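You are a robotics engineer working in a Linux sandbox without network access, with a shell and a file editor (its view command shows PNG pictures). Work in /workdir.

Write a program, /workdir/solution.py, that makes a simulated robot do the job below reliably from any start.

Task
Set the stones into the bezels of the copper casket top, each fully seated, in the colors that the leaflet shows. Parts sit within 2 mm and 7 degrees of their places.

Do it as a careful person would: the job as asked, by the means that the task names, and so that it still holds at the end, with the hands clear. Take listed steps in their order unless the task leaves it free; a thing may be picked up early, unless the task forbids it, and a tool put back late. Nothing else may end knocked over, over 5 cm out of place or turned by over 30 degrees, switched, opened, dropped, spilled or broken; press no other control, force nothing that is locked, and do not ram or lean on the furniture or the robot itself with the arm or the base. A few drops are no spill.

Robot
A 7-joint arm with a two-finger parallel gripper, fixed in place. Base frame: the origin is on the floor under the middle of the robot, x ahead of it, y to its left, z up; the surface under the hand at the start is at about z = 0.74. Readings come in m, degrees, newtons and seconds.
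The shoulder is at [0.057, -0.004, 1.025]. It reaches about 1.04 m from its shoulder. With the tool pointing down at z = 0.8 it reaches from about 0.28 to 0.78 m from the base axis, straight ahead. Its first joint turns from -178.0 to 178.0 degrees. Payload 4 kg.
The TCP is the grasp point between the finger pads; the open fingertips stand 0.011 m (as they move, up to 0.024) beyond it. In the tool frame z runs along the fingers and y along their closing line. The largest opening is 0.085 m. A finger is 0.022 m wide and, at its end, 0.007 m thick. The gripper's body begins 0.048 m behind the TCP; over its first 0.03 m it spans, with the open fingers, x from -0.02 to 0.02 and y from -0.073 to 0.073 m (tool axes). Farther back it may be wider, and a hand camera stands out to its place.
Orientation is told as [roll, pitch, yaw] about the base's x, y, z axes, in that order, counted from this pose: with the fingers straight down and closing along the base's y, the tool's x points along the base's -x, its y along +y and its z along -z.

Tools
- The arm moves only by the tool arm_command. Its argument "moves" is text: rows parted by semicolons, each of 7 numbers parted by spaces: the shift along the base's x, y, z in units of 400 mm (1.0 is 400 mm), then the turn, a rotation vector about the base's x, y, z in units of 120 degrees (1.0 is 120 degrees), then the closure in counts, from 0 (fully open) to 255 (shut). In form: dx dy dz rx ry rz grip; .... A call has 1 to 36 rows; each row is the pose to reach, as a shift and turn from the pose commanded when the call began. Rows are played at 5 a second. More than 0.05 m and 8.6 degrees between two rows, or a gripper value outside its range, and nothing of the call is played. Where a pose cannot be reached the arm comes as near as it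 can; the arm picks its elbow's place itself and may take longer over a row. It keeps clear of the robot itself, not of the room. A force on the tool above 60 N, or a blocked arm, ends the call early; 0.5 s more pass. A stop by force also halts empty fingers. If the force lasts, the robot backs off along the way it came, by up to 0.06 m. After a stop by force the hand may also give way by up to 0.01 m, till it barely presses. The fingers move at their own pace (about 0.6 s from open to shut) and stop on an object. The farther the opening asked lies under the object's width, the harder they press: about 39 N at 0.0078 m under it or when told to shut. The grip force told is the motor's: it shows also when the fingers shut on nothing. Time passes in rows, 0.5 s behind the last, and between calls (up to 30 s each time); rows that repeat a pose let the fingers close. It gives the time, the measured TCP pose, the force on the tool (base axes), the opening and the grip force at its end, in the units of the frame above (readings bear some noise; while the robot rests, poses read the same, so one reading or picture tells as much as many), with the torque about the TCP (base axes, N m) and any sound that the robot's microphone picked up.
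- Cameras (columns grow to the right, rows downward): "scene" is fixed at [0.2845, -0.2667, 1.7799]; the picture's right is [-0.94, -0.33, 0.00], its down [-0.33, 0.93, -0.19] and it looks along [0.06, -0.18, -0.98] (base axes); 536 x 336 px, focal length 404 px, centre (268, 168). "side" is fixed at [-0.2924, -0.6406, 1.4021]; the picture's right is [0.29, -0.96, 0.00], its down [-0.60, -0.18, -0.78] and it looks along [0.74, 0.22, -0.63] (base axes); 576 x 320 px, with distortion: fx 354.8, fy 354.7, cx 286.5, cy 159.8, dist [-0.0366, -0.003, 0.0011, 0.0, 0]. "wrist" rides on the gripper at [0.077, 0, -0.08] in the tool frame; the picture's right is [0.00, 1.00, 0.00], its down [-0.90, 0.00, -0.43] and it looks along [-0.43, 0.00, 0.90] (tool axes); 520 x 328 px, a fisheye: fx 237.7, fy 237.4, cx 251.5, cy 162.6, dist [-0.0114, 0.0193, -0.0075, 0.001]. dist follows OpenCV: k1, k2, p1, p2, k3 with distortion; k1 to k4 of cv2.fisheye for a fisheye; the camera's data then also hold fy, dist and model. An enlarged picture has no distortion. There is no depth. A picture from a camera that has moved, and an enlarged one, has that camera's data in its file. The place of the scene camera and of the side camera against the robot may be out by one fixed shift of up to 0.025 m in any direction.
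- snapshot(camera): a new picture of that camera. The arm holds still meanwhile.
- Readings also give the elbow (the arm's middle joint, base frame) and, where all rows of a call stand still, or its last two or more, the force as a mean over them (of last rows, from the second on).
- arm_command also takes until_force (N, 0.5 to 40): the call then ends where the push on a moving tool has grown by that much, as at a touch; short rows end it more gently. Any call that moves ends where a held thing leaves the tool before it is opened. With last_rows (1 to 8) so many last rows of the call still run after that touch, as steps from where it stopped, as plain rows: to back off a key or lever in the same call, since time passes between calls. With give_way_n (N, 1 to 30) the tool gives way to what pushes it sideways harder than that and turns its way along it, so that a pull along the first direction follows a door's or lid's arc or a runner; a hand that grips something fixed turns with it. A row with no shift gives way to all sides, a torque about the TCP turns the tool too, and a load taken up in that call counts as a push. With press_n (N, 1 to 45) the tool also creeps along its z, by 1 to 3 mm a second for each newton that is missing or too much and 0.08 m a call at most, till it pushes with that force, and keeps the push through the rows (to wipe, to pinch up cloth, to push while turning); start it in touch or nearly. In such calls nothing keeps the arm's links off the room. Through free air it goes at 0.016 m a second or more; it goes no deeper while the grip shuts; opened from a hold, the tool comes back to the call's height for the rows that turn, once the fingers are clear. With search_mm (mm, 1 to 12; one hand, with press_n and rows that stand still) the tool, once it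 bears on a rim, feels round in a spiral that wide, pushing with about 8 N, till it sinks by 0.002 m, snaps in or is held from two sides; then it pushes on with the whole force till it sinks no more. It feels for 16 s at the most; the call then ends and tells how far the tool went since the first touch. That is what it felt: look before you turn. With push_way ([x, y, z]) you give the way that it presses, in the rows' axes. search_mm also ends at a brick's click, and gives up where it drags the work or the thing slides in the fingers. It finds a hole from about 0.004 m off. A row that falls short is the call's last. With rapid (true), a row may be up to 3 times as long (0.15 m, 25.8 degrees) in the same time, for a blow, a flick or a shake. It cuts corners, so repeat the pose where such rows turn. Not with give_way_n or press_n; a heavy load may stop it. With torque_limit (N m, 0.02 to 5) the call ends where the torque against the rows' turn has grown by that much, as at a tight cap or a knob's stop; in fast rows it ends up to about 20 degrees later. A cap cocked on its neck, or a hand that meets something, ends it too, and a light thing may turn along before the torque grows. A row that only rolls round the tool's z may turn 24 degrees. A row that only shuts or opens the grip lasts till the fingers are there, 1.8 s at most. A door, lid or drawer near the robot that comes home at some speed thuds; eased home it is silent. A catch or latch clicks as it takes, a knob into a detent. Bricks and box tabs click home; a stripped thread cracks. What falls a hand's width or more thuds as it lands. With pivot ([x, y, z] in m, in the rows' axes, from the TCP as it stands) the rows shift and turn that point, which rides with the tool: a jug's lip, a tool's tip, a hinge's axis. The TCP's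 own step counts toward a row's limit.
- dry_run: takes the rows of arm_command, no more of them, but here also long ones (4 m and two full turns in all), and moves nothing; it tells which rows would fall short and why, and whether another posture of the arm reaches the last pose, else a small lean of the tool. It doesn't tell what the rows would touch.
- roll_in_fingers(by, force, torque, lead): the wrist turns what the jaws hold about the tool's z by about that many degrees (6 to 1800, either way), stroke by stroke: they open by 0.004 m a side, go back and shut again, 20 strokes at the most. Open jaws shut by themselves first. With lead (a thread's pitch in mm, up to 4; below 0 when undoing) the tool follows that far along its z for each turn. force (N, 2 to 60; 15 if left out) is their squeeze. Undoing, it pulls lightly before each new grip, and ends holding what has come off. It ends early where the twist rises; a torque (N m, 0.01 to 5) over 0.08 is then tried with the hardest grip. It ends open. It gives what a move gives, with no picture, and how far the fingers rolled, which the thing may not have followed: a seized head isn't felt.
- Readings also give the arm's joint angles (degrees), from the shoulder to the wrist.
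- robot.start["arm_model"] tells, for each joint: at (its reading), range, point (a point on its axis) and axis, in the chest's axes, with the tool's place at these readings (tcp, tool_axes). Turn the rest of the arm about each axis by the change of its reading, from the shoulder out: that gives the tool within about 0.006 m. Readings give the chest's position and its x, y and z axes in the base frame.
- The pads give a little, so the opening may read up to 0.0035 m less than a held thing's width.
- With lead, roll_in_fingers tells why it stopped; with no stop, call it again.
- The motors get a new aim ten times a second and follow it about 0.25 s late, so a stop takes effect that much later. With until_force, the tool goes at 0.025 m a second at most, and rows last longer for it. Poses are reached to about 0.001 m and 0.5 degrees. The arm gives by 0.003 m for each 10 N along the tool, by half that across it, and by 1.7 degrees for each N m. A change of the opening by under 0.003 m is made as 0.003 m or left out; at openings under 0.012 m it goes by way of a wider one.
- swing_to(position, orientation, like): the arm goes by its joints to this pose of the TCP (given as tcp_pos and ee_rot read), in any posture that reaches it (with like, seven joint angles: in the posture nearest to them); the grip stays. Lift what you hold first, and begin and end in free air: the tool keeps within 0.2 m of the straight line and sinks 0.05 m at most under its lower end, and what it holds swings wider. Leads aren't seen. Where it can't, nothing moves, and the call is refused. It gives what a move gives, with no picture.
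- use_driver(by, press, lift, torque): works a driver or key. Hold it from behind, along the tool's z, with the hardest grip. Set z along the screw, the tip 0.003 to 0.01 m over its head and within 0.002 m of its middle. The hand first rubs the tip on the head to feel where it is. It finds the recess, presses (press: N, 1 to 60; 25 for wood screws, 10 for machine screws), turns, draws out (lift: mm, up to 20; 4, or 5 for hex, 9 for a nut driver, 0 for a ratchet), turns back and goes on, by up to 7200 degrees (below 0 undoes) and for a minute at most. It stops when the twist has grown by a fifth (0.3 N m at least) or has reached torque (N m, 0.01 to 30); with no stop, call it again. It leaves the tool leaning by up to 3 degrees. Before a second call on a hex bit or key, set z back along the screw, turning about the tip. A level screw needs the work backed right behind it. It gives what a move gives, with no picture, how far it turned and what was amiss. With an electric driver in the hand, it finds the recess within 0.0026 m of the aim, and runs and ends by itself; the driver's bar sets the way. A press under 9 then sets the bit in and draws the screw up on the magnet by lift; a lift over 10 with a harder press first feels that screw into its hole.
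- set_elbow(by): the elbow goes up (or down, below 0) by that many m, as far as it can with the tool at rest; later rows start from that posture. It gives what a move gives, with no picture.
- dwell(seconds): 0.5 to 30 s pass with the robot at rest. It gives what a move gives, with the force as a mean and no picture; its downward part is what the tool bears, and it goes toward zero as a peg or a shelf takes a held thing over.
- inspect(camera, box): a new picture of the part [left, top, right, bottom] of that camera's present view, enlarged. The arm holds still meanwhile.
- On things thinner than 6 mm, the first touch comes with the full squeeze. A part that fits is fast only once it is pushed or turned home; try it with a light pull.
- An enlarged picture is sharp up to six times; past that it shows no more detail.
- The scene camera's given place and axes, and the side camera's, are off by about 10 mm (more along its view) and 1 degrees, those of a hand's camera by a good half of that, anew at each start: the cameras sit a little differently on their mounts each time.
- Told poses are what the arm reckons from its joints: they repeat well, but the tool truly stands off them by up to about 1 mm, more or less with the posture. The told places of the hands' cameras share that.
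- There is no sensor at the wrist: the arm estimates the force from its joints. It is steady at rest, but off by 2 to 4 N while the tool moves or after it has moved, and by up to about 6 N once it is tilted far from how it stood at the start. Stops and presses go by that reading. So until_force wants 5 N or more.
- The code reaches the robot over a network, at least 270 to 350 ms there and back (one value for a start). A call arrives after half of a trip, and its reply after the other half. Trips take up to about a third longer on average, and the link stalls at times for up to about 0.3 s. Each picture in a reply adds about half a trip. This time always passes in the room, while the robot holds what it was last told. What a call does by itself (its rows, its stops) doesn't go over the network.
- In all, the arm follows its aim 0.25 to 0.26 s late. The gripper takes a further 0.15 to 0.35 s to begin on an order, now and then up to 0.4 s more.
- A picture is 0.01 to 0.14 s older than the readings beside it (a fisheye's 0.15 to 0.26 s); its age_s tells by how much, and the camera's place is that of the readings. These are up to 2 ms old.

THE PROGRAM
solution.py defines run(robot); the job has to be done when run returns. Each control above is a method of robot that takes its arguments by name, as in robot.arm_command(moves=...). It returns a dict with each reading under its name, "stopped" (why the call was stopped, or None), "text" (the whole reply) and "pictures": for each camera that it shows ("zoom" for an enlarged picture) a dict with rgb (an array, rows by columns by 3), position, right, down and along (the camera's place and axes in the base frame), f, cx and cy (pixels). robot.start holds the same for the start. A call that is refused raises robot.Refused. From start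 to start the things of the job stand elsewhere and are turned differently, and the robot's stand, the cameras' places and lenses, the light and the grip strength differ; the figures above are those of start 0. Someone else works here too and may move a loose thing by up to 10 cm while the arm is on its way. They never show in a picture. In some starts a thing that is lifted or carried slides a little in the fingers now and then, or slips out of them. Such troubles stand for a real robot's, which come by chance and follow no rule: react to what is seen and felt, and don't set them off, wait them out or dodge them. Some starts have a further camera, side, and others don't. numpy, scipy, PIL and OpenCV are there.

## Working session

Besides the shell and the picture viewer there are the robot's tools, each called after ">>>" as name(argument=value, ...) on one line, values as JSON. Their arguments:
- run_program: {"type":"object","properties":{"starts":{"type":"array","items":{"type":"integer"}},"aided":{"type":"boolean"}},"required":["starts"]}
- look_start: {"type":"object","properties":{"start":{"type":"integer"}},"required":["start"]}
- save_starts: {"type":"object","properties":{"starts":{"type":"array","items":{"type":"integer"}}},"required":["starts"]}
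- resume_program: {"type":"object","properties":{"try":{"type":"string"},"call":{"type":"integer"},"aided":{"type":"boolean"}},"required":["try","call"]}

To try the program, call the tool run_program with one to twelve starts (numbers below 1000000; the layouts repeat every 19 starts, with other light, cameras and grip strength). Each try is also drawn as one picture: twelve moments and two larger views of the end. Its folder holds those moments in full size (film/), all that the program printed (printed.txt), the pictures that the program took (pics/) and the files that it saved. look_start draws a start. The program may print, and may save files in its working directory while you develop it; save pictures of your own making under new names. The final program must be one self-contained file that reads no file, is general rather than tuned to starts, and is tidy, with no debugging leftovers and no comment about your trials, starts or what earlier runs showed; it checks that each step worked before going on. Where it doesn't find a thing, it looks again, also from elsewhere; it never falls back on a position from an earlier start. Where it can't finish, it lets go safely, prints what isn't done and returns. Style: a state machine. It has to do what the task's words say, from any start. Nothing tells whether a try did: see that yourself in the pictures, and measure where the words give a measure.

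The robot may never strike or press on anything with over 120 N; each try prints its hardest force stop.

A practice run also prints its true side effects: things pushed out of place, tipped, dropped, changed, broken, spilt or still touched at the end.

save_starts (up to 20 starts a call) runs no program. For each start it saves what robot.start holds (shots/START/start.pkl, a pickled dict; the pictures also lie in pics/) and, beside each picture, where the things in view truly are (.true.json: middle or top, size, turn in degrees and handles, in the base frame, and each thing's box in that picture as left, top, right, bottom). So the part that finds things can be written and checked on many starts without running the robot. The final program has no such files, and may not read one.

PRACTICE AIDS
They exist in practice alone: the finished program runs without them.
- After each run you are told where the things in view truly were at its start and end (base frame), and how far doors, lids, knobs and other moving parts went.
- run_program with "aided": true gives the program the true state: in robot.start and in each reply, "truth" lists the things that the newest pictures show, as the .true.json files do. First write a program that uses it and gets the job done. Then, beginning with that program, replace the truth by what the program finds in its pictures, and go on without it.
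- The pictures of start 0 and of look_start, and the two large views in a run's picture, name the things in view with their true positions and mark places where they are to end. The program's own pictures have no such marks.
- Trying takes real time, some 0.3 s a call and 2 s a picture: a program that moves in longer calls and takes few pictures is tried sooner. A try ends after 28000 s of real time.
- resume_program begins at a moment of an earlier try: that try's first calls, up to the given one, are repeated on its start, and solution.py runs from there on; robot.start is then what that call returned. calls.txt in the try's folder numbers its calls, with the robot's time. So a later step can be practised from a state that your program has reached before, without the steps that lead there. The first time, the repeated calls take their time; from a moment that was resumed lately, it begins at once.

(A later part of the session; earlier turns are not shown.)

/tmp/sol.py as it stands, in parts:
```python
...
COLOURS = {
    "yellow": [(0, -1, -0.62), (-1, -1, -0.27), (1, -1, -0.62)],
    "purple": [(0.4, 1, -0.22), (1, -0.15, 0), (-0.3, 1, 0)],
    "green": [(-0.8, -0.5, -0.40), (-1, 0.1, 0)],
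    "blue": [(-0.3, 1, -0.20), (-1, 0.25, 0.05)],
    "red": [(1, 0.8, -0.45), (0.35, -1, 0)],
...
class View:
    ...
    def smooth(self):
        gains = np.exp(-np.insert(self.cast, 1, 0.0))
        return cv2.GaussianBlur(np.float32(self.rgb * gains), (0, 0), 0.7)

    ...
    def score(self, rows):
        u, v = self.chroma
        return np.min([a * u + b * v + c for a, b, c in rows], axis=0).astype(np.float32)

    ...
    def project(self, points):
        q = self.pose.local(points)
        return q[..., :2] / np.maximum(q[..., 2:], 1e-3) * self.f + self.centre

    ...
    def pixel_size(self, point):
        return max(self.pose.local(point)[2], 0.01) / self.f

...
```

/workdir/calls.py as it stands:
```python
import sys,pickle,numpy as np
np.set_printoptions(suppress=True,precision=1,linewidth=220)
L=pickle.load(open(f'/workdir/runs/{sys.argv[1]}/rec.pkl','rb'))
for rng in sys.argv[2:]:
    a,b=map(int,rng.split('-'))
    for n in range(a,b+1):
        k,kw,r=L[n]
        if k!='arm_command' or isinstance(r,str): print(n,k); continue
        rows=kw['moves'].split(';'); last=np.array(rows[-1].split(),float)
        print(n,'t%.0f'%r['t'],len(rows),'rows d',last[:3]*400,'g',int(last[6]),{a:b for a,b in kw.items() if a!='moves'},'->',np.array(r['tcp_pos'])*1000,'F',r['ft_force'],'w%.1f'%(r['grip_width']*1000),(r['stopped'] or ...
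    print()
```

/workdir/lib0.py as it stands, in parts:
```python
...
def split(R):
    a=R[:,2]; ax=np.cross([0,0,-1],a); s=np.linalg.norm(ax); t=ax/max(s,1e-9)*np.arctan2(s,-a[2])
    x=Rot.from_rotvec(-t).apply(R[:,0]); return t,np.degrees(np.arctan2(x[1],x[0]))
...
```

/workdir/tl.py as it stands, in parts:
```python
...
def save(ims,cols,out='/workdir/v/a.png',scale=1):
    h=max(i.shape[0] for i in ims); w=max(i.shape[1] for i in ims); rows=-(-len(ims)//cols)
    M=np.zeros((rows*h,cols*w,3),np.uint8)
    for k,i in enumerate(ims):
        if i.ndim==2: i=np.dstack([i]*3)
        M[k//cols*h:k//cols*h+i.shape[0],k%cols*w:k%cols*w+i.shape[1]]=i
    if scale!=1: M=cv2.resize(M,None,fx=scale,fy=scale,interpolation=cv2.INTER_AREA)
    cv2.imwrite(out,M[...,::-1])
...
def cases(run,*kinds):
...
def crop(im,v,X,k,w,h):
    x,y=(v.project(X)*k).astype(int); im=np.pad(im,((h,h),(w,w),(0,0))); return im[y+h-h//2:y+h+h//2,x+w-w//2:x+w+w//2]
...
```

View /workdir/v/a.png

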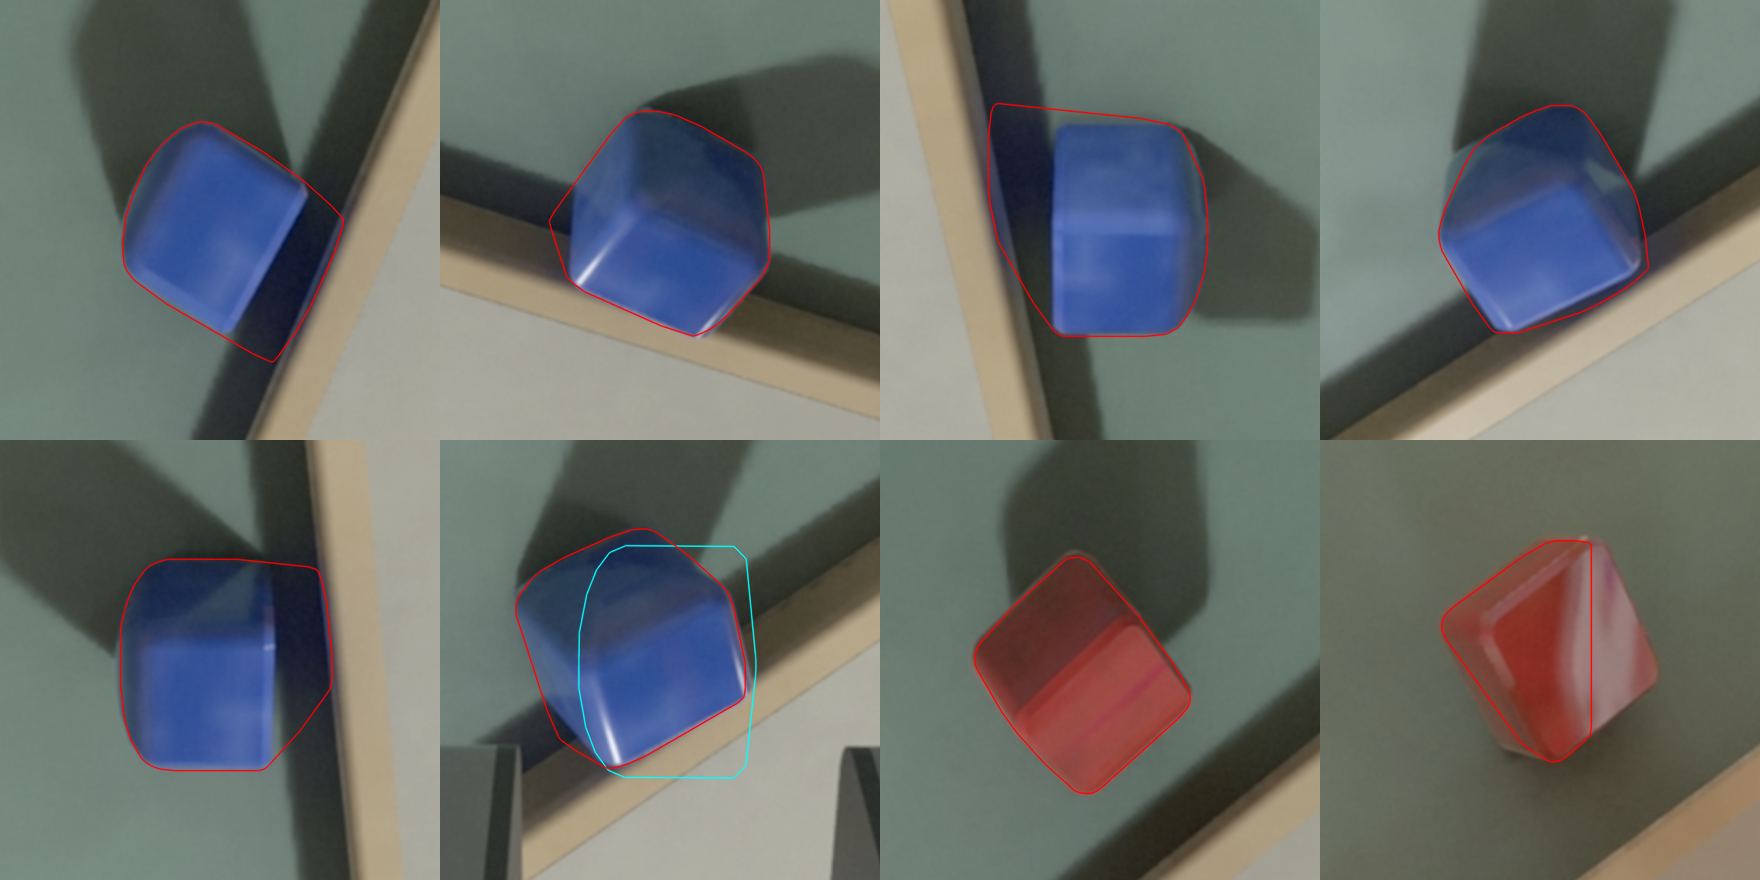

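```bash
cd /workdir; cat > t21.py <<'EOF'
exec(open('tl.py').read())
ims=[]
for spec in sys.argv[1:]:
    run,ns=spec.split(':'); ns=list(map(int,ns.split(',')))
    for c,j,v in cases(run):
        if c['n'] not in ns: continue
        X=j.stone.centre; col=j.stone.colour
        sc=v.score(COLOURS[col]); b=v.smooth.max(2)
        px=v.project(X).astype(int); m=np.zeros(b.shape,np.uint8); cv2.circle(m,tuple(px.tolist()),int(0.02/v.pixel_size(X)),1,-1); m=(m>0)&(sc>0)
        ref=np.percentile(b[m],75); print(c['n'],ref,np.percentile(b[m],[1,5,10,25,50,75,95]).round())
        r=np.where(sc>0,b/ref,0)
        im=cv2.applyColorMap(np.uint8(np.clip(r,0,1)*255),cv2.COLORMAP_TURBO)[...,::-1]
        ims.append(crop(cv2.resize(im,None,fx=2,fy=2),v,X,2,440,440))
bar=np.repeat(cv2.applyColorMap(np.uint8(np.floor(np.linspace(0,9.99,440))/10*255)[None],cv2.COLORMAP_TURBO)[...,::-1],440,0); ims.append(bar)
save(ims,4)
EOF
python3 t21.py 019_start69:307,309,312,315,317,320,322; ls cases
```

```text
307 109.5145 [ 12.  14.  15.  42. 100. 110. 126.]
309 100.79282 [ 18.  29.  33.  40.  76. 101. 118.]
312 111.42258 [ 14.  15.  16.  50.  90. 111. 133.]
315 117.244446 [ 26.  32.  36.  46.  86. 117. 136.]
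317 105.66368 [ 12.  14.  15.  31.  54. 106. 122.]
320 103.79603 [ 24.  31.  36.  43.  81. 104. 122.]
322 120.5708 [ 41.  43.  46.  50. 104. 121. 125.]
008_start13.pkl
008_start7.pkl
009_start10.pkl
009_start13.pkl
009_start5.pkl
009_start7.pkl
015_start13.pkl
015_start31.pkl
015_start35.pkl
015_start37.pkl
016_start21.pkl
016_start22.pkl
016_start23.pkl
016_start27.pkl
016_start33.pkl
016_start36.pkl
019_start69.pkl
```

View /workdir/v/a.png

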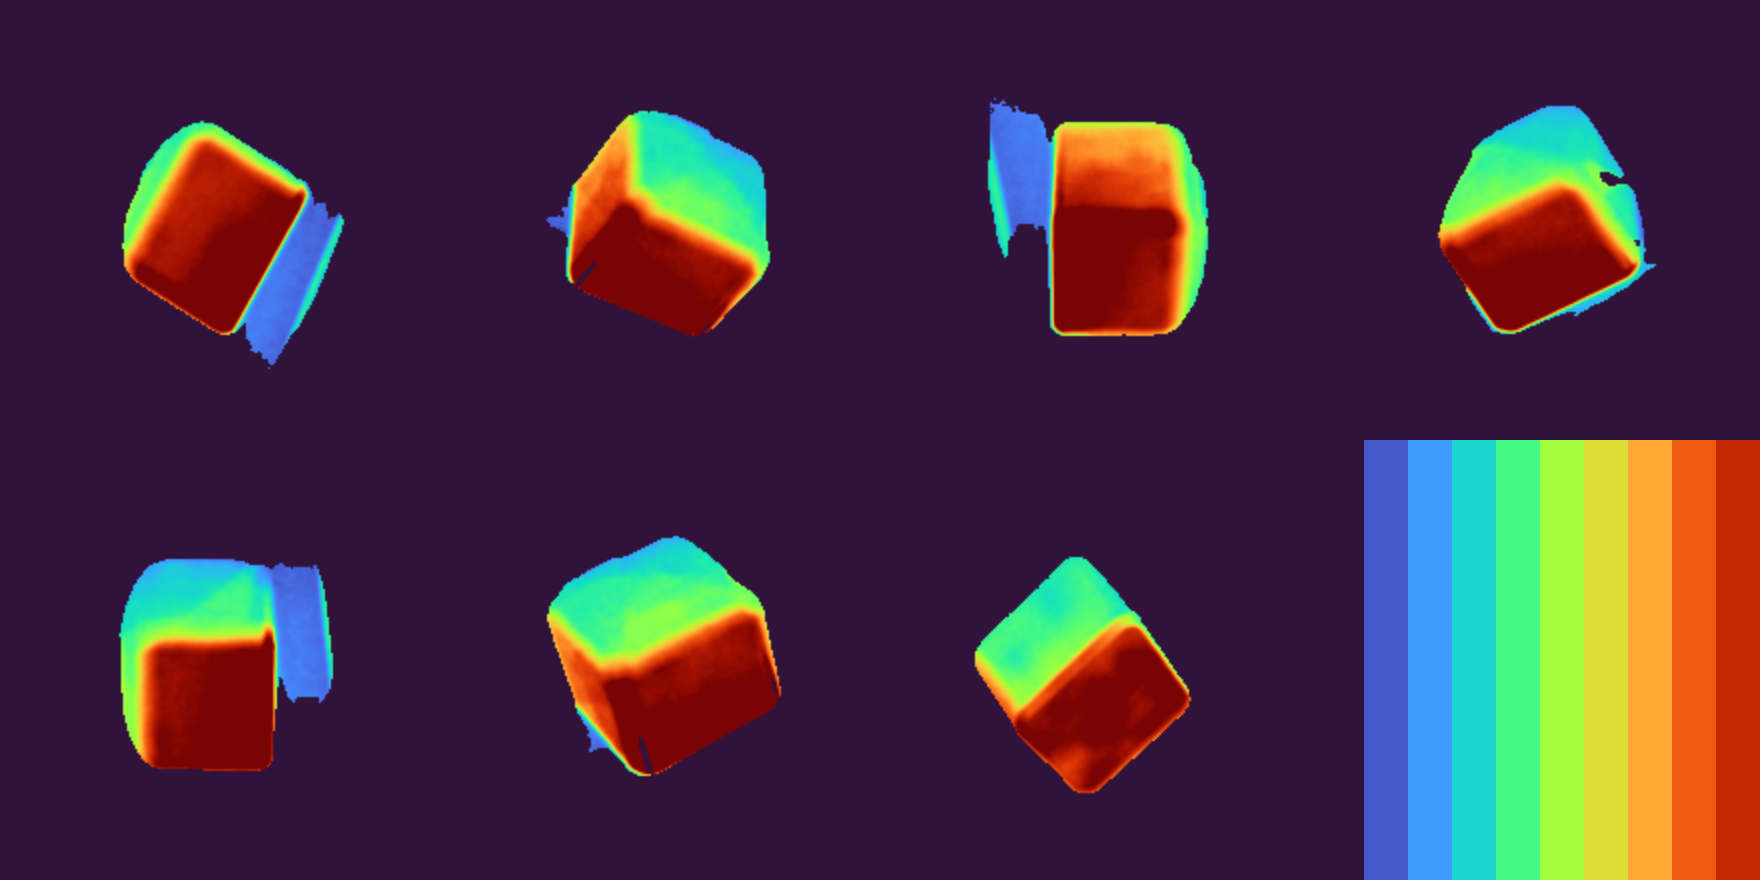

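```bash
cd /workdir; nproc; df -h . | tail -1; free -g | head -2; ls -d runs/018* runs/019* | sed 's/runs\///' | grep -v start69 | OMP_NUM_THREADS=1 OPENBLAS_NUM_THREADS=1 timeout 570 xargs -P $(nproc) -n1 python3 replay.py 2>&1 | tr '\n' ' '; du -sh cases
```

```text
2
/dev/vda        252G   12G   71G  14% /
               total        used        free      shared  buff/cache   available
Mem:               3           0           2           0           1           3
124 cases 122 cases 107 cases 137 cases 103 cases 134 cases 131 cases 115 cases 98 cases 96 cases 98 cases 118 cases 103 cases 119 cases 156 cases 119 cases 116 cases 163 cases 116 cases 136 cases 131 cases 119 cases 170 cases 4.7G	cases
```

```bash
cd /workdir; python3 an.py 019 | grep -v "^[0-9]* [0-9]* \(plan>approach\|aim>insert\|approach>grasp\|release>choose filled True\)" | cut -c1-170 | head -150
```

```text
== 019_start40
211 356 look>plan tilt 90 yaw 30.5 [ 46.8 -644.3 749.3] T[gre d[-0.2 -0.3 0.3] yaw 30 tilt 90] 1 fits, best lead ('0.51', '1.08') green
328 568 inspect>None s n 26 max [0.92, 1.14, 1.86]
cpu 22
se max 0.69 adj max 2.33 left -0.4..0.1
== 019_start50
55 96 approach>survey 
57 111 survey>choose --bbggggppppprr boards 2 spots 150 
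265 474 press>choose 
306 552 look>plan tilt 89 yaw 55.8 [ 663. -238.8 750.1] T[blu d[-1. 1.2 1.1] yaw 14 tilt 90] 4 fits, best lead ('2.48', '0.64') blue
346 621 look>plan tilt 136 yaw -131.6 [ 723.9 -286.9 749.1] T[red d[-0.1 0.1 0.1] yaw -43 tilt 134] 1 fits, best lead ('1.18', '1.09') red
366 656 look>plan tilt 91 yaw 74.7 [ 676.3 -137.2 749.1] T[red d[-0.7 0.8 0.1] yaw -105 tilt 90] 1 fits, best lead ('0.68', '1.03') red
404 732 inspect>None s n 21 max [0.7, 0.72, 1.7]
cpu 27
se max 1.24 adj max 3.22 left -0.7..0.1
== 019_start51
 STOP stopped in row 5: the held thing left the tool; the commanded pose is now the measured one []
78 126 carry EXC Slipped()
79 127 after_slip>survey 
80 140 survey>choose --bbggggpppprr boards 2 spots 199 
 STOP stopped in row 4: the held thing left the tool; the commanded pose is now the measured one []
156 256 carry EXC Slipped()
157 258 after_slip>survey 
158 270 survey>choose --bbggggpprr boards 2 spots 201 
168 278 look>plan tilt 89 yaw 155.7 [ 233.3 -774.4 749. ] T[pur d[-1.7 -0.4 0. ] yaw 156 tilt 90] 1 fits, best lead ('0.49', '1.07') purple
 STOP stopped in row 10: the held thing left the tool; the commanded pose is now the measured one []
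180 291 put_down EXC Slipped()
181 292 after_slip>survey 
182 305 survey>choose --bbggggpprr boards 2 spots 201 
209 342 look>plan tilt 118 yaw -155.2 [ 193.9 -723. 754.2] T[pur d[-1.1 0. 0.2] yaw -155 tilt 117] 1 fits, best lead ('0.39', '0.94') purple
 STOP stopped in row 16: the held thing left the tool; the commanded pose is now the measured one []
220 357 put_down EXC Slipped()
222 359 after_slip>survey 
223 372 survey>choose --bbggggprr boards 2 spots 193 
233 379 look>plan tilt 135 yaw -119.1 [ 214.2 -342.2 750. ] T[pur d[-1.8 -0.2 1. ] yaw -119 tilt 136] 1 fits, best lead ('0.89', '1.10') purple
252 409 look>plan tilt 92 yaw 164.3 [ 326.4 -241.7 749.5] T[pur d[-1.6 0.3 0.5] yaw 164 tilt 90] 1 fits, best lead ('0.63', '0.67') purple
359 604 look>plan tilt 176 yaw -127.5 [ 601.8 -397.1 749.1] T[blu d[-0.2 -0.1 1.1] yaw 53 tilt 180] 4 fits, best lead ('0.83', '1.06') blue
381 642 look>plan tilt 89 yaw 88.9 [709.2 -31.8 749.5] T[blu d[-0.8 -0.8 0.5] yaw 0 tilt 90] 1 fits, best lead ('0.23', '1.52') blue
450 766 insert>release err [0.3 0.1 1.9] F [1.1, 1.1, 1.3] se0.18
456 785 look>plan tilt 136 yaw -153.4 [ 131.7 -681.4 749.1] T[red d[-1.3 -1.4 0.1] yaw 29 tilt 134] 7 fits, best lead ('2.03', '0.75') red
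480 820 look>plan tilt 92 yaw -1.4 [ 8.9 -625.7 748.8] T[red d[-2.1 0.3 -0.2] yaw 89 tilt 90] 1 fits, best lead ('1.48', '0.83') red
522 894 inspect>None s n 21 max [0.71, 0.96, 2.4]
cpu 40
se max 0.83 adj max 2.54 left -0.4..1.9
== 019_start52
104 185 look>plan tilt 28 yaw -29.2 [ 166.6 -545.2 754.4] T[pur d[ 0.6 -0.2 -0.6] yaw -29 tilt 28] 10 fits, best lead ('0.53', '0.65') purple
147 265 look>plan tilt 29 yaw 114.5 [ 295. -738.7 755.3] T[pur d[-1. 0.3 0.3] yaw 113 tilt 29] 10 fits, best lead ('0.28', '0.56') purple
280 479 look>plan tilt 134 yaw -142.0 [ 174.3 -648.3 749. ] T[red d[ 1.3 -0.3 0. ] yaw 41 tilt 134] 1 fits, best lead ('1.71', '1.21') red
298 509 look>plan tilt 92 yaw -1.5 [ 62.3 -628.7 749.1] T[red d[0.3 0.3 0.1] yaw 89 tilt 90] 1 fits, best lead ('1.45', '0.83') red
355 602 look>plan tilt 90 yaw -33.7 [ 771.2 -141.3 748.7] T[red d[ 0.2 -0.3 -0.3] yaw -48 tilt 90] 1 fits, best lead ('0.55', '1.67') red
395 668 inspect>None s n 16 max [0.55, 0.56, 0.6]
cpu 28
se max 0.60 adj max 2.72 left -0.9..0.4
== 019_start54
125 221 look>plan tilt 91 yaw -109.6 [ 746.1 -332.4 748.8] T[pur d[-0.9 0.6 -0.2] yaw -109 tilt 90] 1 fits, best lead ('0.24', '1.44') purple
144 252 look>plan tilt 90 yaw 44.3 [553.1 -39. 749.2] T[pur d[-0.9 -1. 0.2] yaw 45 tilt 90] 1 fits, best lead ('0.58', '0.91') purple
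182 319 look>plan tilt 3 yaw -0.1 [ 152.3 -470.8 749.9] T[gre d[0.3 1.2 1.9] yaw 1 tilt 0] 1 fits, best lead ('0.58', '0.97') green
212 371 insert>release err [-0. -0.5 1.8] F [-0.4, 0.5, 0.7] se0.55
291 510 look>plan tilt 92 yaw -124.2 [ 568.2 -327.1 747.9] T[red d[ 0.2 1.9 -1.1] yaw -144 tilt 90] 1 fits, best lead ('0.94', '0.80') red
343 606 insert>put_down err [-0.2 0.1 17.5] F [0.3, -0.3, -1.0] se2.37
354 634 look>plan tilt 0 yaw 0.2 [ 99.3 -387.2 748.4] T[blu d[0.3 0.8 0.4] yaw 0 tilt 0] 10 fits, best lead ('0.29', '0.56') blue
377 667 inspect>None s n 16 max [0.74, 0.79, 0.95]
cpu 26
se max 0.87 adj max 2.32 left -0.4..1.8
== 019_start55
61 97 insert>release err [-0.3 -0.7 2.5] F [-1.5, -1.2, 2.1] se0.59
 STOP stopped in row 13: the held thing left the tool; the commanded pose is now the measured one []
77 118 carry EXC Slipped()
78 119 after_slip>survey 
79 132 survey>choose ---bbggggppppprr boards 2 spots 205 
89 154 look>plan tilt 179 yaw 101.5 [ 420.8 -307.8 770.2] T[pur d[-0.2 0.2 1.2] yaw 102 tilt 180] 10 fits, best lead ('0.91', '2.18') purple
114 184 look>survey 
117 196 survey>choose --bbggggppppprr boards 2 spots 196 
 STOP stopped in row 5: the held thing left the tool; the commanded pose is now the measured one []
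190 302 carry EXC Slipped()
192 304 after_slip>survey 
193 317 survey>choose ---bbggggpprr boards 2 spots 198 
203 324 look>plan tilt 176 yaw 75.0 [704.8 -40.3 749.5] T[pur d[0.8 0.7 1.5] yaw 75 tilt 180] 1 fits, best lead ('0.75', '1.51') purple
221 355 look>plan tilt 88 yaw -10.1 [669.8 54.2 750.4] T[pur d[-0.2 0.2 1.4] yaw -10 tilt 90] 1 fits, best lead ('0.54', '0.83') purple
296 485 look>plan tilt 91 yaw -32.5 [ 383.6 -579. 749.4] T[gre d[ 0.6 -0. 0.4] yaw 147 tilt 90] 1 fits, best lead ('0.62', '1.10') green
304 505 grasp EXC Blocked()
309 507 after_block>survey 
310 521 survey>choose ---bbgggrr boards 2 spots 212 
356 584 choose>look green [ 390. -594. 749.] r0.68 setbacks 1 
356 593 look>plan tilt 86 yaw 145.0 [ 391.6 -592.6 750.9] T[gre d[0.6 0.4 1.9] yaw 145 tilt 90] 1 fits, best lead ('0.75', '0.65') green
 STOP stopped in row 1: the held thing left the tool; the commanded pose is now the measured one []
365 606 grasp>choose w 48.4 f 0 
370 606 choose>look green [ 390. -593. 749.] r0.68 setbacks 2 
370 612 look>plan tilt 93 yaw 135.8 [ 388.1 -595.3 749.9] T[gre d[0.1 0.7 0.9] yaw 135 tilt 90] 1 fits, best lead ('0.70', '2.67') green
391 651 look>plan tilt 87 yaw 104.0 [ 164.5 -326.3 749.7] T[gre d[0.5 0.7 0.7] yaw -76 tilt 90] 4 fits, best lead ('0.94', '0.72') green
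427 711 press>choose 
509 861 inspect>None s n 26 max [1.88, 2.14, 3.79]
cpu 38
se max 1.15 adj max 3.59 left -0.7..2.5
== 019_start56
66 142 look>plan tilt 86 yaw 65.4 [ 734.8 -400.6 751.7] T[pur d[-4.2 1.4 2.7] yaw 66 tilt 90] 10 fits, best lead ('1.09', '0.41') purple
94 176 look>plan tilt 89 yaw -59.3 [ 397.1 -498.9 749.3] T[pur d[0.1 0.1 0.3] yaw -59 tilt 90] 1 fits, best lead ('0.45', '0.92') purple
164 302 look>plan tilt 179 yaw 18.2 [ 563.1 -498.5 748.7] T[pur d[ 0.1 -0.5 0.7] yaw 19 tilt 180] 1 fits, best lead ('0.71', '1.89') purple
184 338 look>survey 
186 351 survey>choose --bbggggprr boards 2 spots 205 
196 367 look>plan tilt 90 yaw -17.3 [ 360. -416.1 749.1] T[pur d[-0. -0.1 0.1] yaw -17 tilt 90] 7 fits, best lead ('0.38', '0.74') purple
378 694 inspect>None s n 16 max [0.91, 0.95, 1.03]
cpu 28
se max 0.67 adj max 3.43 left -0.9..0.9
== 019_start59
64 108 aim>put_down d[ 0.5 -0.7 6.9] yaw -42 tilt 20] dheld [0. 0. 0.] [0. 0. 0.] casket [ 345. -474.4] -132.6 out1.34 adj3.82 adj0.33
95 164 approach>survey 
98 179 survey>choose ---bbggggpppprr boards 2 spots 190 
119 204 aim>put_down d[0.5 0.2 4.4] yaw -114 tilt 14] dheld [0. 0. 0.] [0. 0. 0.] casket [ 345. -474.6] -132.7 out1.81 adj3.46 adj0.33
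266 476 look>plan tilt 89 yaw -149.7 [ 47.2 -644.2 749.7] T[gre d[ 0.2 -0.2 0.7] yaw 30 tilt 90] 1 fits, best lead ('0.58', '1.03') green
275 497 grasp EXC Blocked()
280 499 after_block>survey 
281 516 survey>choose --bbgrr boards 2 spots 210 
292 516 choose>look green [ 39. -658. 749.] r0.66 setbacks 1 
292 527 look>plan tilt 91 yaw 32.3 [ 39. -656.4 749.7] T[gre d[ 0. -1.4 0.7] yaw 32 tilt 90] 1 fits, best lead ('0.44', '1.07') green
309 559 look>plan tilt 92 yaw 90.2 [ 69.1 -504.9 749.7] T[gre d[-0.9 0.1 0.7] yaw 90 tilt 90] 1 fits, best lead ('0.43', '0.81') green
343 641 look>plan tilt 0 yaw 72.4 [ 135.1 -773.4 757.9] T[red d[ 0.1 -0.4 0.9] yaw 72 tilt 0] 7 fits, best lead ('2.54', '1.13')STRAIGHTEN [-91.6, 9.6, 0.9, 98.7, 0.0, 46
430 788 inspect>None s n 26 max [1.21, 2.1, 3.11]
cpu 30
se max 0.95 adj max 2.72 left -0.6..1.0
== 019_start69
71 124 approach>survey 
73 139 survey>choose --bbggggpppprr boards 2 spots 155 
95 164 aim>put_down d[0.6 5. 0.2] yaw -114 tilt 1] dheld [0. 0. 0.] [0. 0. 0.] casket [ 355.1 -494.2] -130.2 out4.38 adj1.13 adj0.68
306 550 look>plan tilt 116 yaw 29.4 [ 662.4 -241.6 754. ] T[blu d[-1.6 -1.6 5. ] yaw 14 tilt 90] 10 fits, best lead ('1.73', '0.23') blue
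319 557 approach>choose adj4.67
321 570 look>plan tilt 135 yaw -129.7 [ 723.3 -286.4 749.5] T[red d[-0.7 0.6 0.5] yaw -43 tilt 134] 4 fits, best lead ('1.33', '0.94') red
343 604 look>plan tilt 91 yaw 75.4 [ 676.2 -137.6 748.7] T[red d[-0.8 1.4 -0.3] yaw -105 tilt 90] 1 fits, best lead ('0.95', '0.89') red
384 669 choose>look blue [ 661. -241. 749.] r0.65 setbacks 1 
384 689 look>plan tilt 116 yaw 30.1 [ 662.4 -241.3 753.9] T[blu d[-1.6 -1.3 4.9] yaw 14 tilt 90] 10 fits, best lead ('1.87', '0.19') blue
397 695 approach>choose adj4.67
399 695 choose>look blue [ 661. -241. 749.] r0.65 setbacks 2 
399 714 look>plan tilt 116 yaw 29.9 [ 662.3 -241.5 753.7] T[blu d[-1.7 -1.5 4.7] yaw 14 tilt 90] 10 fits, best lead ('1.93', '0.26') blue
413 720 approach>choose adj5.13
415 720 choose>look blue [ 661. -241. 749.] r0.65 setbacks 3 
415 738 look>plan tilt 115 yaw 29.6 [ 662.1 -241.4 753.2] T[blu d[-1.9 -1.4 4.2] yaw 14 tilt 90] 10 fits, best lead ('1.75', '0.22') blue
429 744 approach>choose adj4.64
431 744 choose>look blue [ 661. -241. 749.] r0.65 setbacks 4 
431 764 look>plan tilt 115 yaw 29.5 [ 662.4 -241.4 753.9] T[blu d[-1.6 -1.4 4.9] yaw 14 tilt 90] 10 fits, best lead ('1.71', '0.22') blue
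446 770 approach>choose adj4.11
448 791 survey>choose --b boards 2 spots 212 
462 853 survey>choose --b boards 2 spots 287 
503 917 survey>choose --b boards 2 spots 289 
543 937 inspect>None s n 20 max [0.9, 0.93, 3.24]
cpu 46
se max 0.87 adj max 3.63 left -0.6..0.7
== 019_start70
135 233 look>plan tilt 90 yaw 155.4 [ 235.2 -773.3 749. ] T[pur d[0.2 0.7 0. ] yaw 156 tilt 90] 1 fits, best lead ('0.36', '1.08') purple
154 262 look>plan tilt 90 yaw 89.5 [ 13.4 -560.3 749. ] T[pur d[1.4 0.7 0. ] yaw 90 tilt 90] 1 fits, best lead ('0.27', '1.48') purple
209 356 look>survey 
```

```bash
cd /workdir; grep -A4 "^296 485" runs/019_start55/log.txt | cut -c1-220; python3 calls.py 019_start55 301-309 | cut -c1-220; grep -A4 "^266 476" runs/019_start59/log.txt | cut -c1-220; python3 calls.py 019_start59 272-280 | cut -c1-220; grep -A3 "^356 593" runs/019_start55/log.txt | cut -c1-220;  python3 calls.py 019_start55 363-369 | cut -c1-220; python3 an.py 019_start7 019_start95| grep -v "^[0-9]* [0-9]* \(plan>approach\|aim>insert\|approach>grasp\|release>choose filled True\)" | cut -c1-170
```

```text
296 485 look>plan tilt 91 yaw -32.5 [ 383.6 -579.   749.4] T[gre d[ 0.6 -0.   0.4] yaw 147 tilt 90] fit(0.62,1.10)
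300 485 plan>approach c19.6 w40 firm 1 pick 8,5/117 -> PUT -60,0/6 tilt 23 drop 1.2 
301 494 approach>grasp tilt 91 yaw -34.5 [ 383.  -578.8  749.5] T[gre d[0.  0.2 0.5] yaw 147 tilt 90] adj1.32
304 505 grasp EXC Blocked()
309 507 after_block>survey  
301 dry_run
302 t494 32 rows d [ 22.9  24.4 -14.6] g 111 {} -> [ 386.1 -565.5  801.6] F [1.1, -1.3, -0.4] w48.8  J [-71.4, 58.2, -29.5, 65.9, 35.7, 56.8, 94.5]
303 inspect
304 t496 1 rows d [ 0.4 -1.2 -8.8] g 111 {} -> [ 386.6 -566.1  793. ] F [-0.7, -2.8, 0.3] w48.8 
305 t498 6 rows d [ -0.   -4.5 -24.8] g 111 {'until_force': 7.0} -> [ 386.  -570.7  768. ] F [-0.2, -0.2, 0.6] w48.8 
306 t500 2 rows d [0. 0. 0.] g 255 {} -> [ 391.4 -574.6  783.8] F [0.6, -2.5, 17.2] w18.0 
307 t503 2 rows d [0. 0. 0.] g 111 {} -> [ 393.5 -576.8  791.6] F [-1.6, -0.3, 0.2] w48.0 
308 t505 3 rows d [-0.9  6.9 34.3] g 111 {} -> [ 385.5 -563.9  803.3] F [-1.7, -1.1, -0.1] w48.0 
309 t507 5 rows d [ 0.  0. 40.] g 111 {} -> [ 385.5 -564.7  843.1] F [-1.0, -0.2, -0.5] w48.0 

266 476 look>plan tilt 89 yaw -149.7 [  47.2 -644.2  749.7] T[gre d[ 0.2 -0.2  0.7] yaw 30 tilt 90] fit(0.58,1.03)
270 476 plan>approach c19.1 w40 firm 1 pick 7,8/-149 -> PUT -60,0/-4 tilt 21 drop 5.0 
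271 487 approach>grasp tilt 89 yaw -149.2 [  46.1 -645.   749.7] T[gre d[-0.9 -1.   0.7] yaw 30 tilt 90] adj0.63
275 497 grasp EXC Blocked()
280 499 after_block>survey  
272 t486 36 rows d [-38.6  -2.9  -1.3] g 111 {} -> [  38.6 -646.1  816.3] F [-1.5, 1.2, 0.5] w48.7  J [-91.7, 57.6, 14.0, 57.7, -25.3, 67.4, -130.5]
273 t487 1 rows d [  0.2   0.3 -12.4] g 111 {} -> [  38.5 -645.3  803. ] F [-0.5, 1.0, -0.6] w48.7 
274 inspect
275 t489 1 rows d [ 1.1 -1.6 -8.9] g 111 {} -> [  40.  -646.5  794.1] F [-0.9, 1.4, 0.7] w48.7 
276 t490 5 rows d [  4.4  -1.4 -24.6] g 111 {'until_force': 7.0} -> [  44.8 -648.3  769.6] F [-0.3, 0.8, -0.3] w48.7 
277 t493 2 rows d [0. 0. 0.] g 255 {} -> [  45.4 -650.5  781.8] F [1.7, 4.5, 15.0] w20.4 
278 t496 2 rows d [0. 0. 0.] g 111 {} -> [  46.4 -652.   789.7] F [-0.7, 2.9, -1.4] w48.7 
279 t497 3 rows d [-7.3  1.4 34.2] g 111 {} -> [  36.5 -646.6  805. ] F [-0.5, 1.7, -0.9] w48.7 
280 t499 5 rows d [ 0.  0. 40.] g 111 {} -> [  36.1 -646.3  844.6] F [0.4, 2.0, -0.7] w48.7 

356 593 look>plan tilt 86 yaw 145.0 [ 391.6 -592.6  750.9] T[gre d[0.6 0.4 1.9] yaw 145 tilt 90] fit(0.75,0.65)
361 593 plan>approach c18.5 w40 firm 1 pick 7,-7/116 -> PUT -60,0/6 tilt 18 drop 1.1 
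362 597 approach>grasp tilt 86 yaw 145.2 [ 391.6 -592.2  750.9] T[gre d[0.6 0.8 1.9] yaw 145 tilt 90] adj0.91
   STOP stopped in row 1: the held thing left the tool; the commanded pose is now the measured one []
363 t597 6 rows d [ -8.6  -5.5 -13. ] g 111 {} -> [ 403.  -588.5  804.3] F [-2.0, -0.4, 0.2] w48.8 
364 inspect
365 t599 1 rows d [ -2.    0.8 -10. ] g 111 {} -> [ 400.3 -587.6  794.3] F [-1.5, -1.2, 1.0] w48.8 
366 t600 5 rows d [ -3.5  -1.1 -24.6] g 111 {'until_force': 7.0} -> [ 397.2 -588.6  769.2] F [-0.9, 0.1, -0.6] w48.8 
367 t603 2 rows d [0. 0. 0.] g 255 {} -> [ 399.  -590.7  780.6] F [-1.0, -1.0, 1.0] w0.0 stopped in row 1: the held thing left the tool; the commande
368 t605 2 rows d [0. 0. 0.] g 111 {} -> [ 399.1 -591.   780.1] F [-1.0, -0.6, 1.3] w48.4 
369 t606 3 rows d [ 5.9  1.7 34.5] g 111 {} -> [ 405.2 -589.1  815.4] F [0.9, -0.6, -0.1] w48.4 

== 019_start70
135 233 look>plan tilt 90 yaw 155.4 [ 235.2 -773.3 749. ] T[pur d[0.2 0.7 0. ] yaw 156 tilt 90] 1 fits, best lead ('0.36', '1.08') purple
154 262 look>plan tilt 90 yaw 89.5 [ 13.4 -560.3 749. ] T[pur d[1.4 0.7 0. ] yaw 90 tilt 90] 1 fits, best lead ('0.27', '1.48') purple
209 356 look>survey 
213 369 survey>choose --bbgggrr boards 2 spots 204 
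277 467 look>plan tilt 176 yaw -37.3 [ 602.4 -396.2 748.8] T[blu d[0.4 0.8 0.8] yaw 53 tilt 180] 1 fits, best lead ('0.60', '0.60') blue
296 501 look>plan tilt 90 yaw -78.6 [714.7 -30.8 749.1] T[blu d[-0.3 0.2 0.1] yaw 0 tilt 90] 1 fits, best lead ('0.27', '1.66') blue
316 552 look>plan tilt 0 yaw 0.3 [ 15. -622.3 748.4] T[blu d[2. 0.7 0.4] yaw 91 tilt 0] 10 fits, best lead ('0.30', '0.83') blue
382 672 look>plan tilt 133 yaw -156.4 [ 133.8 -680.2 749.3] T[red d[ 0.8 -0.2 0.3] yaw 29 tilt 134] 4 fits, best lead ('1.57', '0.85') red
404 702 look>plan tilt 95 yaw -3.0 [ 14.2 -556.7 748.8] T[red d[ 1.2 1.3 -0.2] yaw 89 tilt 90] 1 fits, best lead ('0.66', '0.83') red
441 777 inspect>None s n 26 max [1.13, 1.23, 1.68]
cpu 32
se max 0.81 adj max 2.37 left -0.4..0.4
== 019_start71
25 45 survey>feel_table ---bbggggppppprry boards 2 spots 203 
105 179 look>survey fit(0.65,0.03)
112 195 survey>choose --bbggggpprr boards 2 spots 198 
140 238 look>plan tilt 28 yaw 115.0 [ 295.3 -737.1 755.7] T[pur d[-0.7 1.9 0.7] yaw 114 tilt 29] 4 fits, best lead ('0.30', '0.70') purple
210 348 insert>release err [-0.6 -0.3 1.8] F [2.8, 0.7, -0.2] se0.70
253 431 look>plan tilt 0 yaw 35.5 [509.6 -26.8 748.9] T[blu d[-0.4 0.2 0.9] yaw 125 tilt 0] 7 fits, best lead ('0.51', '0.74') blue
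274 467 look>plan tilt 134 yaw -142.1 [ 174.8 -647.1 749.7] T[red d[1.8 0.9 0.7] yaw 41 tilt 134] 4 fits, best lead ('1.31', '1.16') red
 STOP stopped in row 14: the held thing left the tool; the commanded pose is now the measured one []
286 480 put_down EXC Slipped()
287 481 after_slip>survey 
288 494 survey>choose --brr boards 2 spots 218 
299 508 look>plan tilt 88 yaw 10.6 [ 771.2 -141. 749.7] T[red d[0.2 0. 0.7] yaw -48 tilt 90] 4 fits, best lead ('0.77', '0.93') red
337 568 insert>put_down err [-0. 0.1 16. ] F [1.7, -0.1, 0.4] se0.81
367 622 look>plan tilt 134 yaw -118.5 [ 182.5 -656.7 749.7] T[red d[-0.5 1.3 0.7] yaw 150 tilt 134] 4 fits, best lead ('1.28', '1.18') red
387 655 look>plan tilt 92 yaw -0.1 [ 64. -627.1 749.8] T[red d[0. 0.9 0.8] yaw -180 tilt 90] 1 fits, best lead ('1.28', '0.86') red
444 759 inspect>survey se0.59 se0.26 se0.85 se0.30 se0.55 se0.83 se0.97 se0.74 se0.46 se0.15 se0.44 se0.84 se0.92 se2.81 se0.26 se0.33 se0.70 se0.32 se3.97 se0.37 se1.10 
454 773 survey>choose --g boards 2 spots 226 
464 787 look>plan tilt 17 yaw 17.7 [ 360.5 -399.9 773.4] T[gre d[-0.5 0.1 1.4] yaw -160 tilt 8] 7 fits, best lead ('2.37', '0.64') green
 STOP stopped in row 15: the held thing left the tool; the commanded pose is now the measured one []
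479 804 put_down EXC Slipped()
480 805 after_slip>survey 
481 818 survey>choose --g boards 2 spots 217 
491 826 look>plan tilt 89 yaw 114.9 [ 223.8 -297.5 750.5] T[gre d[ 0.8 -0.5 1.5] yaw 114 tilt 90] 1 fits, best lead ('0.72', '0.90') green
527 893 inspect>None s n 21 max [0.89, 1.0, 1.29]
cpu 41
se max 1.04 adj max 3.09 left -0.4..1.8
== 019_start95
49 84 look>plan tilt 177 yaw 68.1 [ 610.2 -410.8 748.9] T[yel d[0.2 0.2 0.9] yaw 165 tilt 180] 1 fits, best lead ('0.73', '1.86') yellow
69 120 look>plan tilt 90 yaw 89.8 [713.1 -21.8 751.6] T[yel d[ 0.1 0.2 -0.4] yaw -91 tilt 90] 1 fits, best lead ('1.01', '1.21') yellow
144 252 look>plan tilt 29 yaw -137.4 [ 121.6 -647.6 754.7] T[pur d[-0.4 0.4 -0.3] yaw -137 tilt 27] 1 fits, best lead ('0.89', '1.52') purple
199 342 look>plan tilt 30 yaw -177.0 [ 239. -766.1 754.4] T[pur d[-0. -0.1 0.4] yaw -177 tilt 29] 1 fits, best lead ('0.43', '1.12') purple
293 508 press>choose 
389 682 inspect>None s n 26 max [1.12, 1.31, 3.48]
cpu 26
se max 1.21 adj max 3.36 left -0.4..0.1
```

```bash
cd /workdir; grep -B3 -A2 "^210 348" runs/019_start71/log.txt | cut -c1-220; python3 calls.py 019_start71 207-216 | cut -c1-200; for f in runs/01[5689]*/log.txt; do awk -v f=$f '/insert>release/{ if ($0 ~ / se/) {print f, $0; getline; print "      ", $0} }' $f; done | sed 's/  */ /g' | cut -c1-170
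```

```text
202 333 approach>grasp tilt 0 yaw 0.1 [ 727.2 -291.3  757.9] T[gre d[ 0.2 -0.3  0.9] yaw 180 tilt 0] adj0.49
204 338 grasp>carry w 17.5 f 44 
209 342 aim>insert  d[-2.2  0.4  0.4] yaw -160 tilt 1] dheld [-1.9 -0.3  0.1] [-0.   0.3  1.4] casket [ 442.2 -351.6] -135.5 out0.92 adj1.52 adj0.76
210 348 insert>release err [-0.6 -0.3  1.8] F [2.8, 0.7, -0.2] se0.70
213 352 release>choose filled True T[gre d[-2.1  0.6 -2. ] yaw -160 tilt 8] se1.04
216 352 choose>look green [ 237. -442.  749.] r0.48 setbacks 0 
207 dry_run
208 t342 17 rows d [-367.3 -111.    37.1] g 255 {} -> [ 356.3 -401.3  818.2] F [2.4, -0.4, 1.8] w17.5  J [-91.5, 56.3, -60.9, 95.3, 50.5, 56.6, 28.3]
209 inspect
210 t344 2 rows d [  1.1   1.1 -11.7] g 255 {} -> [ 357.5 -400.8  806.1] F [2.3, -1.8, 1.0] w17.5 
211 t348 15 rows d [ -0.1   0.6 -18.3] g 255 {'until_force': 10.0} -> [ 356.8 -400.5  795.6] F [2.8, 0.7, -0.2] w17.9 stopped in row 15: the force on the tool changed by as much  J [-90.7, 57.7, -58.8
212 inspect
213 t350 2 rows d [0. 0. 0.] g 177 {} -> [ 357.6 -400.4  795.4] F [2.4, 0.8, -0.5] w26.5 
214 t352 3 rows d [ 0.  0. 35.] g 177 {} -> [ 357.5 -400.5  830.5] F [2.8, 1.6, -1.8] w26.5 
215 inspect
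216 t355 9 rows d [  0.6  -0.8 229.9] g 177 {} -> [ 357.4 -400.9 1060.8] F [1.6, -1.6, 0.4] w26.5 

runs/015_start31/log.txt 369 640 insert>release err [ 0.5 -0.2 1.7] F [0.5, -0.7, -0.3] se0.41
 372 644 release>choose filled True T[blu d[ 0. -0.6 1. ] yaw -129 tilt 0] se0.56
runs/016_start23/log.txt 649 1131 insert>release err [ 0.5 -0.1 0.9] F [-4.0, 2.0, 7.8] se5.70 WRIGGLE t: 1131.0 tcp_pos: [0.4357, -0.4795, 0.7918] ee_rot: [0.1, -0.1, 75
 653 1134 release>choose filled True T[gre d[-0. -1.1 0.4] yaw -110 tilt 0] se0.56
runs/016_start23/log.txt 692 1198 insert>release err [ 0.2 -0. 1.8] F [-0.3, -0.7, 1.2] se0.43
 695 1201 release>choose filled True T[gre d[-0.3 -0.3 0.4] yaw -159 tilt 0] se0.47
runs/016_start27/log.txt 397 720 insert>release err [0.2 0. 1.4] F [0.0, 1.4, 2.9] se0.58
 400 724 release>choose filled True T[gre d[-0.9 0.8 0.3] yaw -65 tilt 0] se0.28
runs/016_start36/log.txt 309 544 insert>release err [-0.1 -0.2 1.5] F [-0.8, 1.7, 1.2] se0.29
 312 548 release>choose filled True T[blu d[ 1. -1. 0.6] yaw 44 tilt 0] se0.35
runs/018_start25/log.txt 246 414 insert>release err [-0.3 -0.2 1.6] F [-0.8, 2.1, -1.8] se0.67
 249 418 release>choose filled True T[red d[-0.3 0.7 0.9] yaw -42 tilt 0] se0.63
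runs/018_start34/log.txt 60 103 insert>release err [ 0.2 -0. 1.9] F [2.0, 1.5, 0.3] se0.45
 63 106 release>choose filled True T[pur d[-0.7 -0.7 1.4] yaw 106 tilt 0] se0.30
runs/019_start51/log.txt 450 766 insert>release err [0.3 0.1 1.9] F [1.1, 1.1, 1.3] se0.18
 453 769 release>choose filled True T[blu d[-0.2 -1.1 0.6] yaw 131 tilt 0] se0.83
runs/019_start54/log.txt 212 371 insert>release err [-0. -0.5 1.8] F [-0.4, 0.5, 0.7] se0.55
 215 374 release>choose filled True T[gre d[0.1 0.5 0.4] yaw -22 tilt 0] se0.78
runs/019_start55/log.txt 61 97 insert>release err [-0.3 -0.7 2.5] F [-1.5, -1.2, 2.1] se0.59
 64 101 release>choose filled True T[yel d[0.9 0.4 1. ] yaw -170 tilt 0] se0.41
runs/019_start71/log.txt 210 348 insert>release err [-0.6 -0.3 1.8] F [2.8, 0.7, -0.2] se0.70
 213 352 release>choose filled True T[gre d[-2.1 0.6 -2. ] yaw -160 tilt 8] se1.04
```

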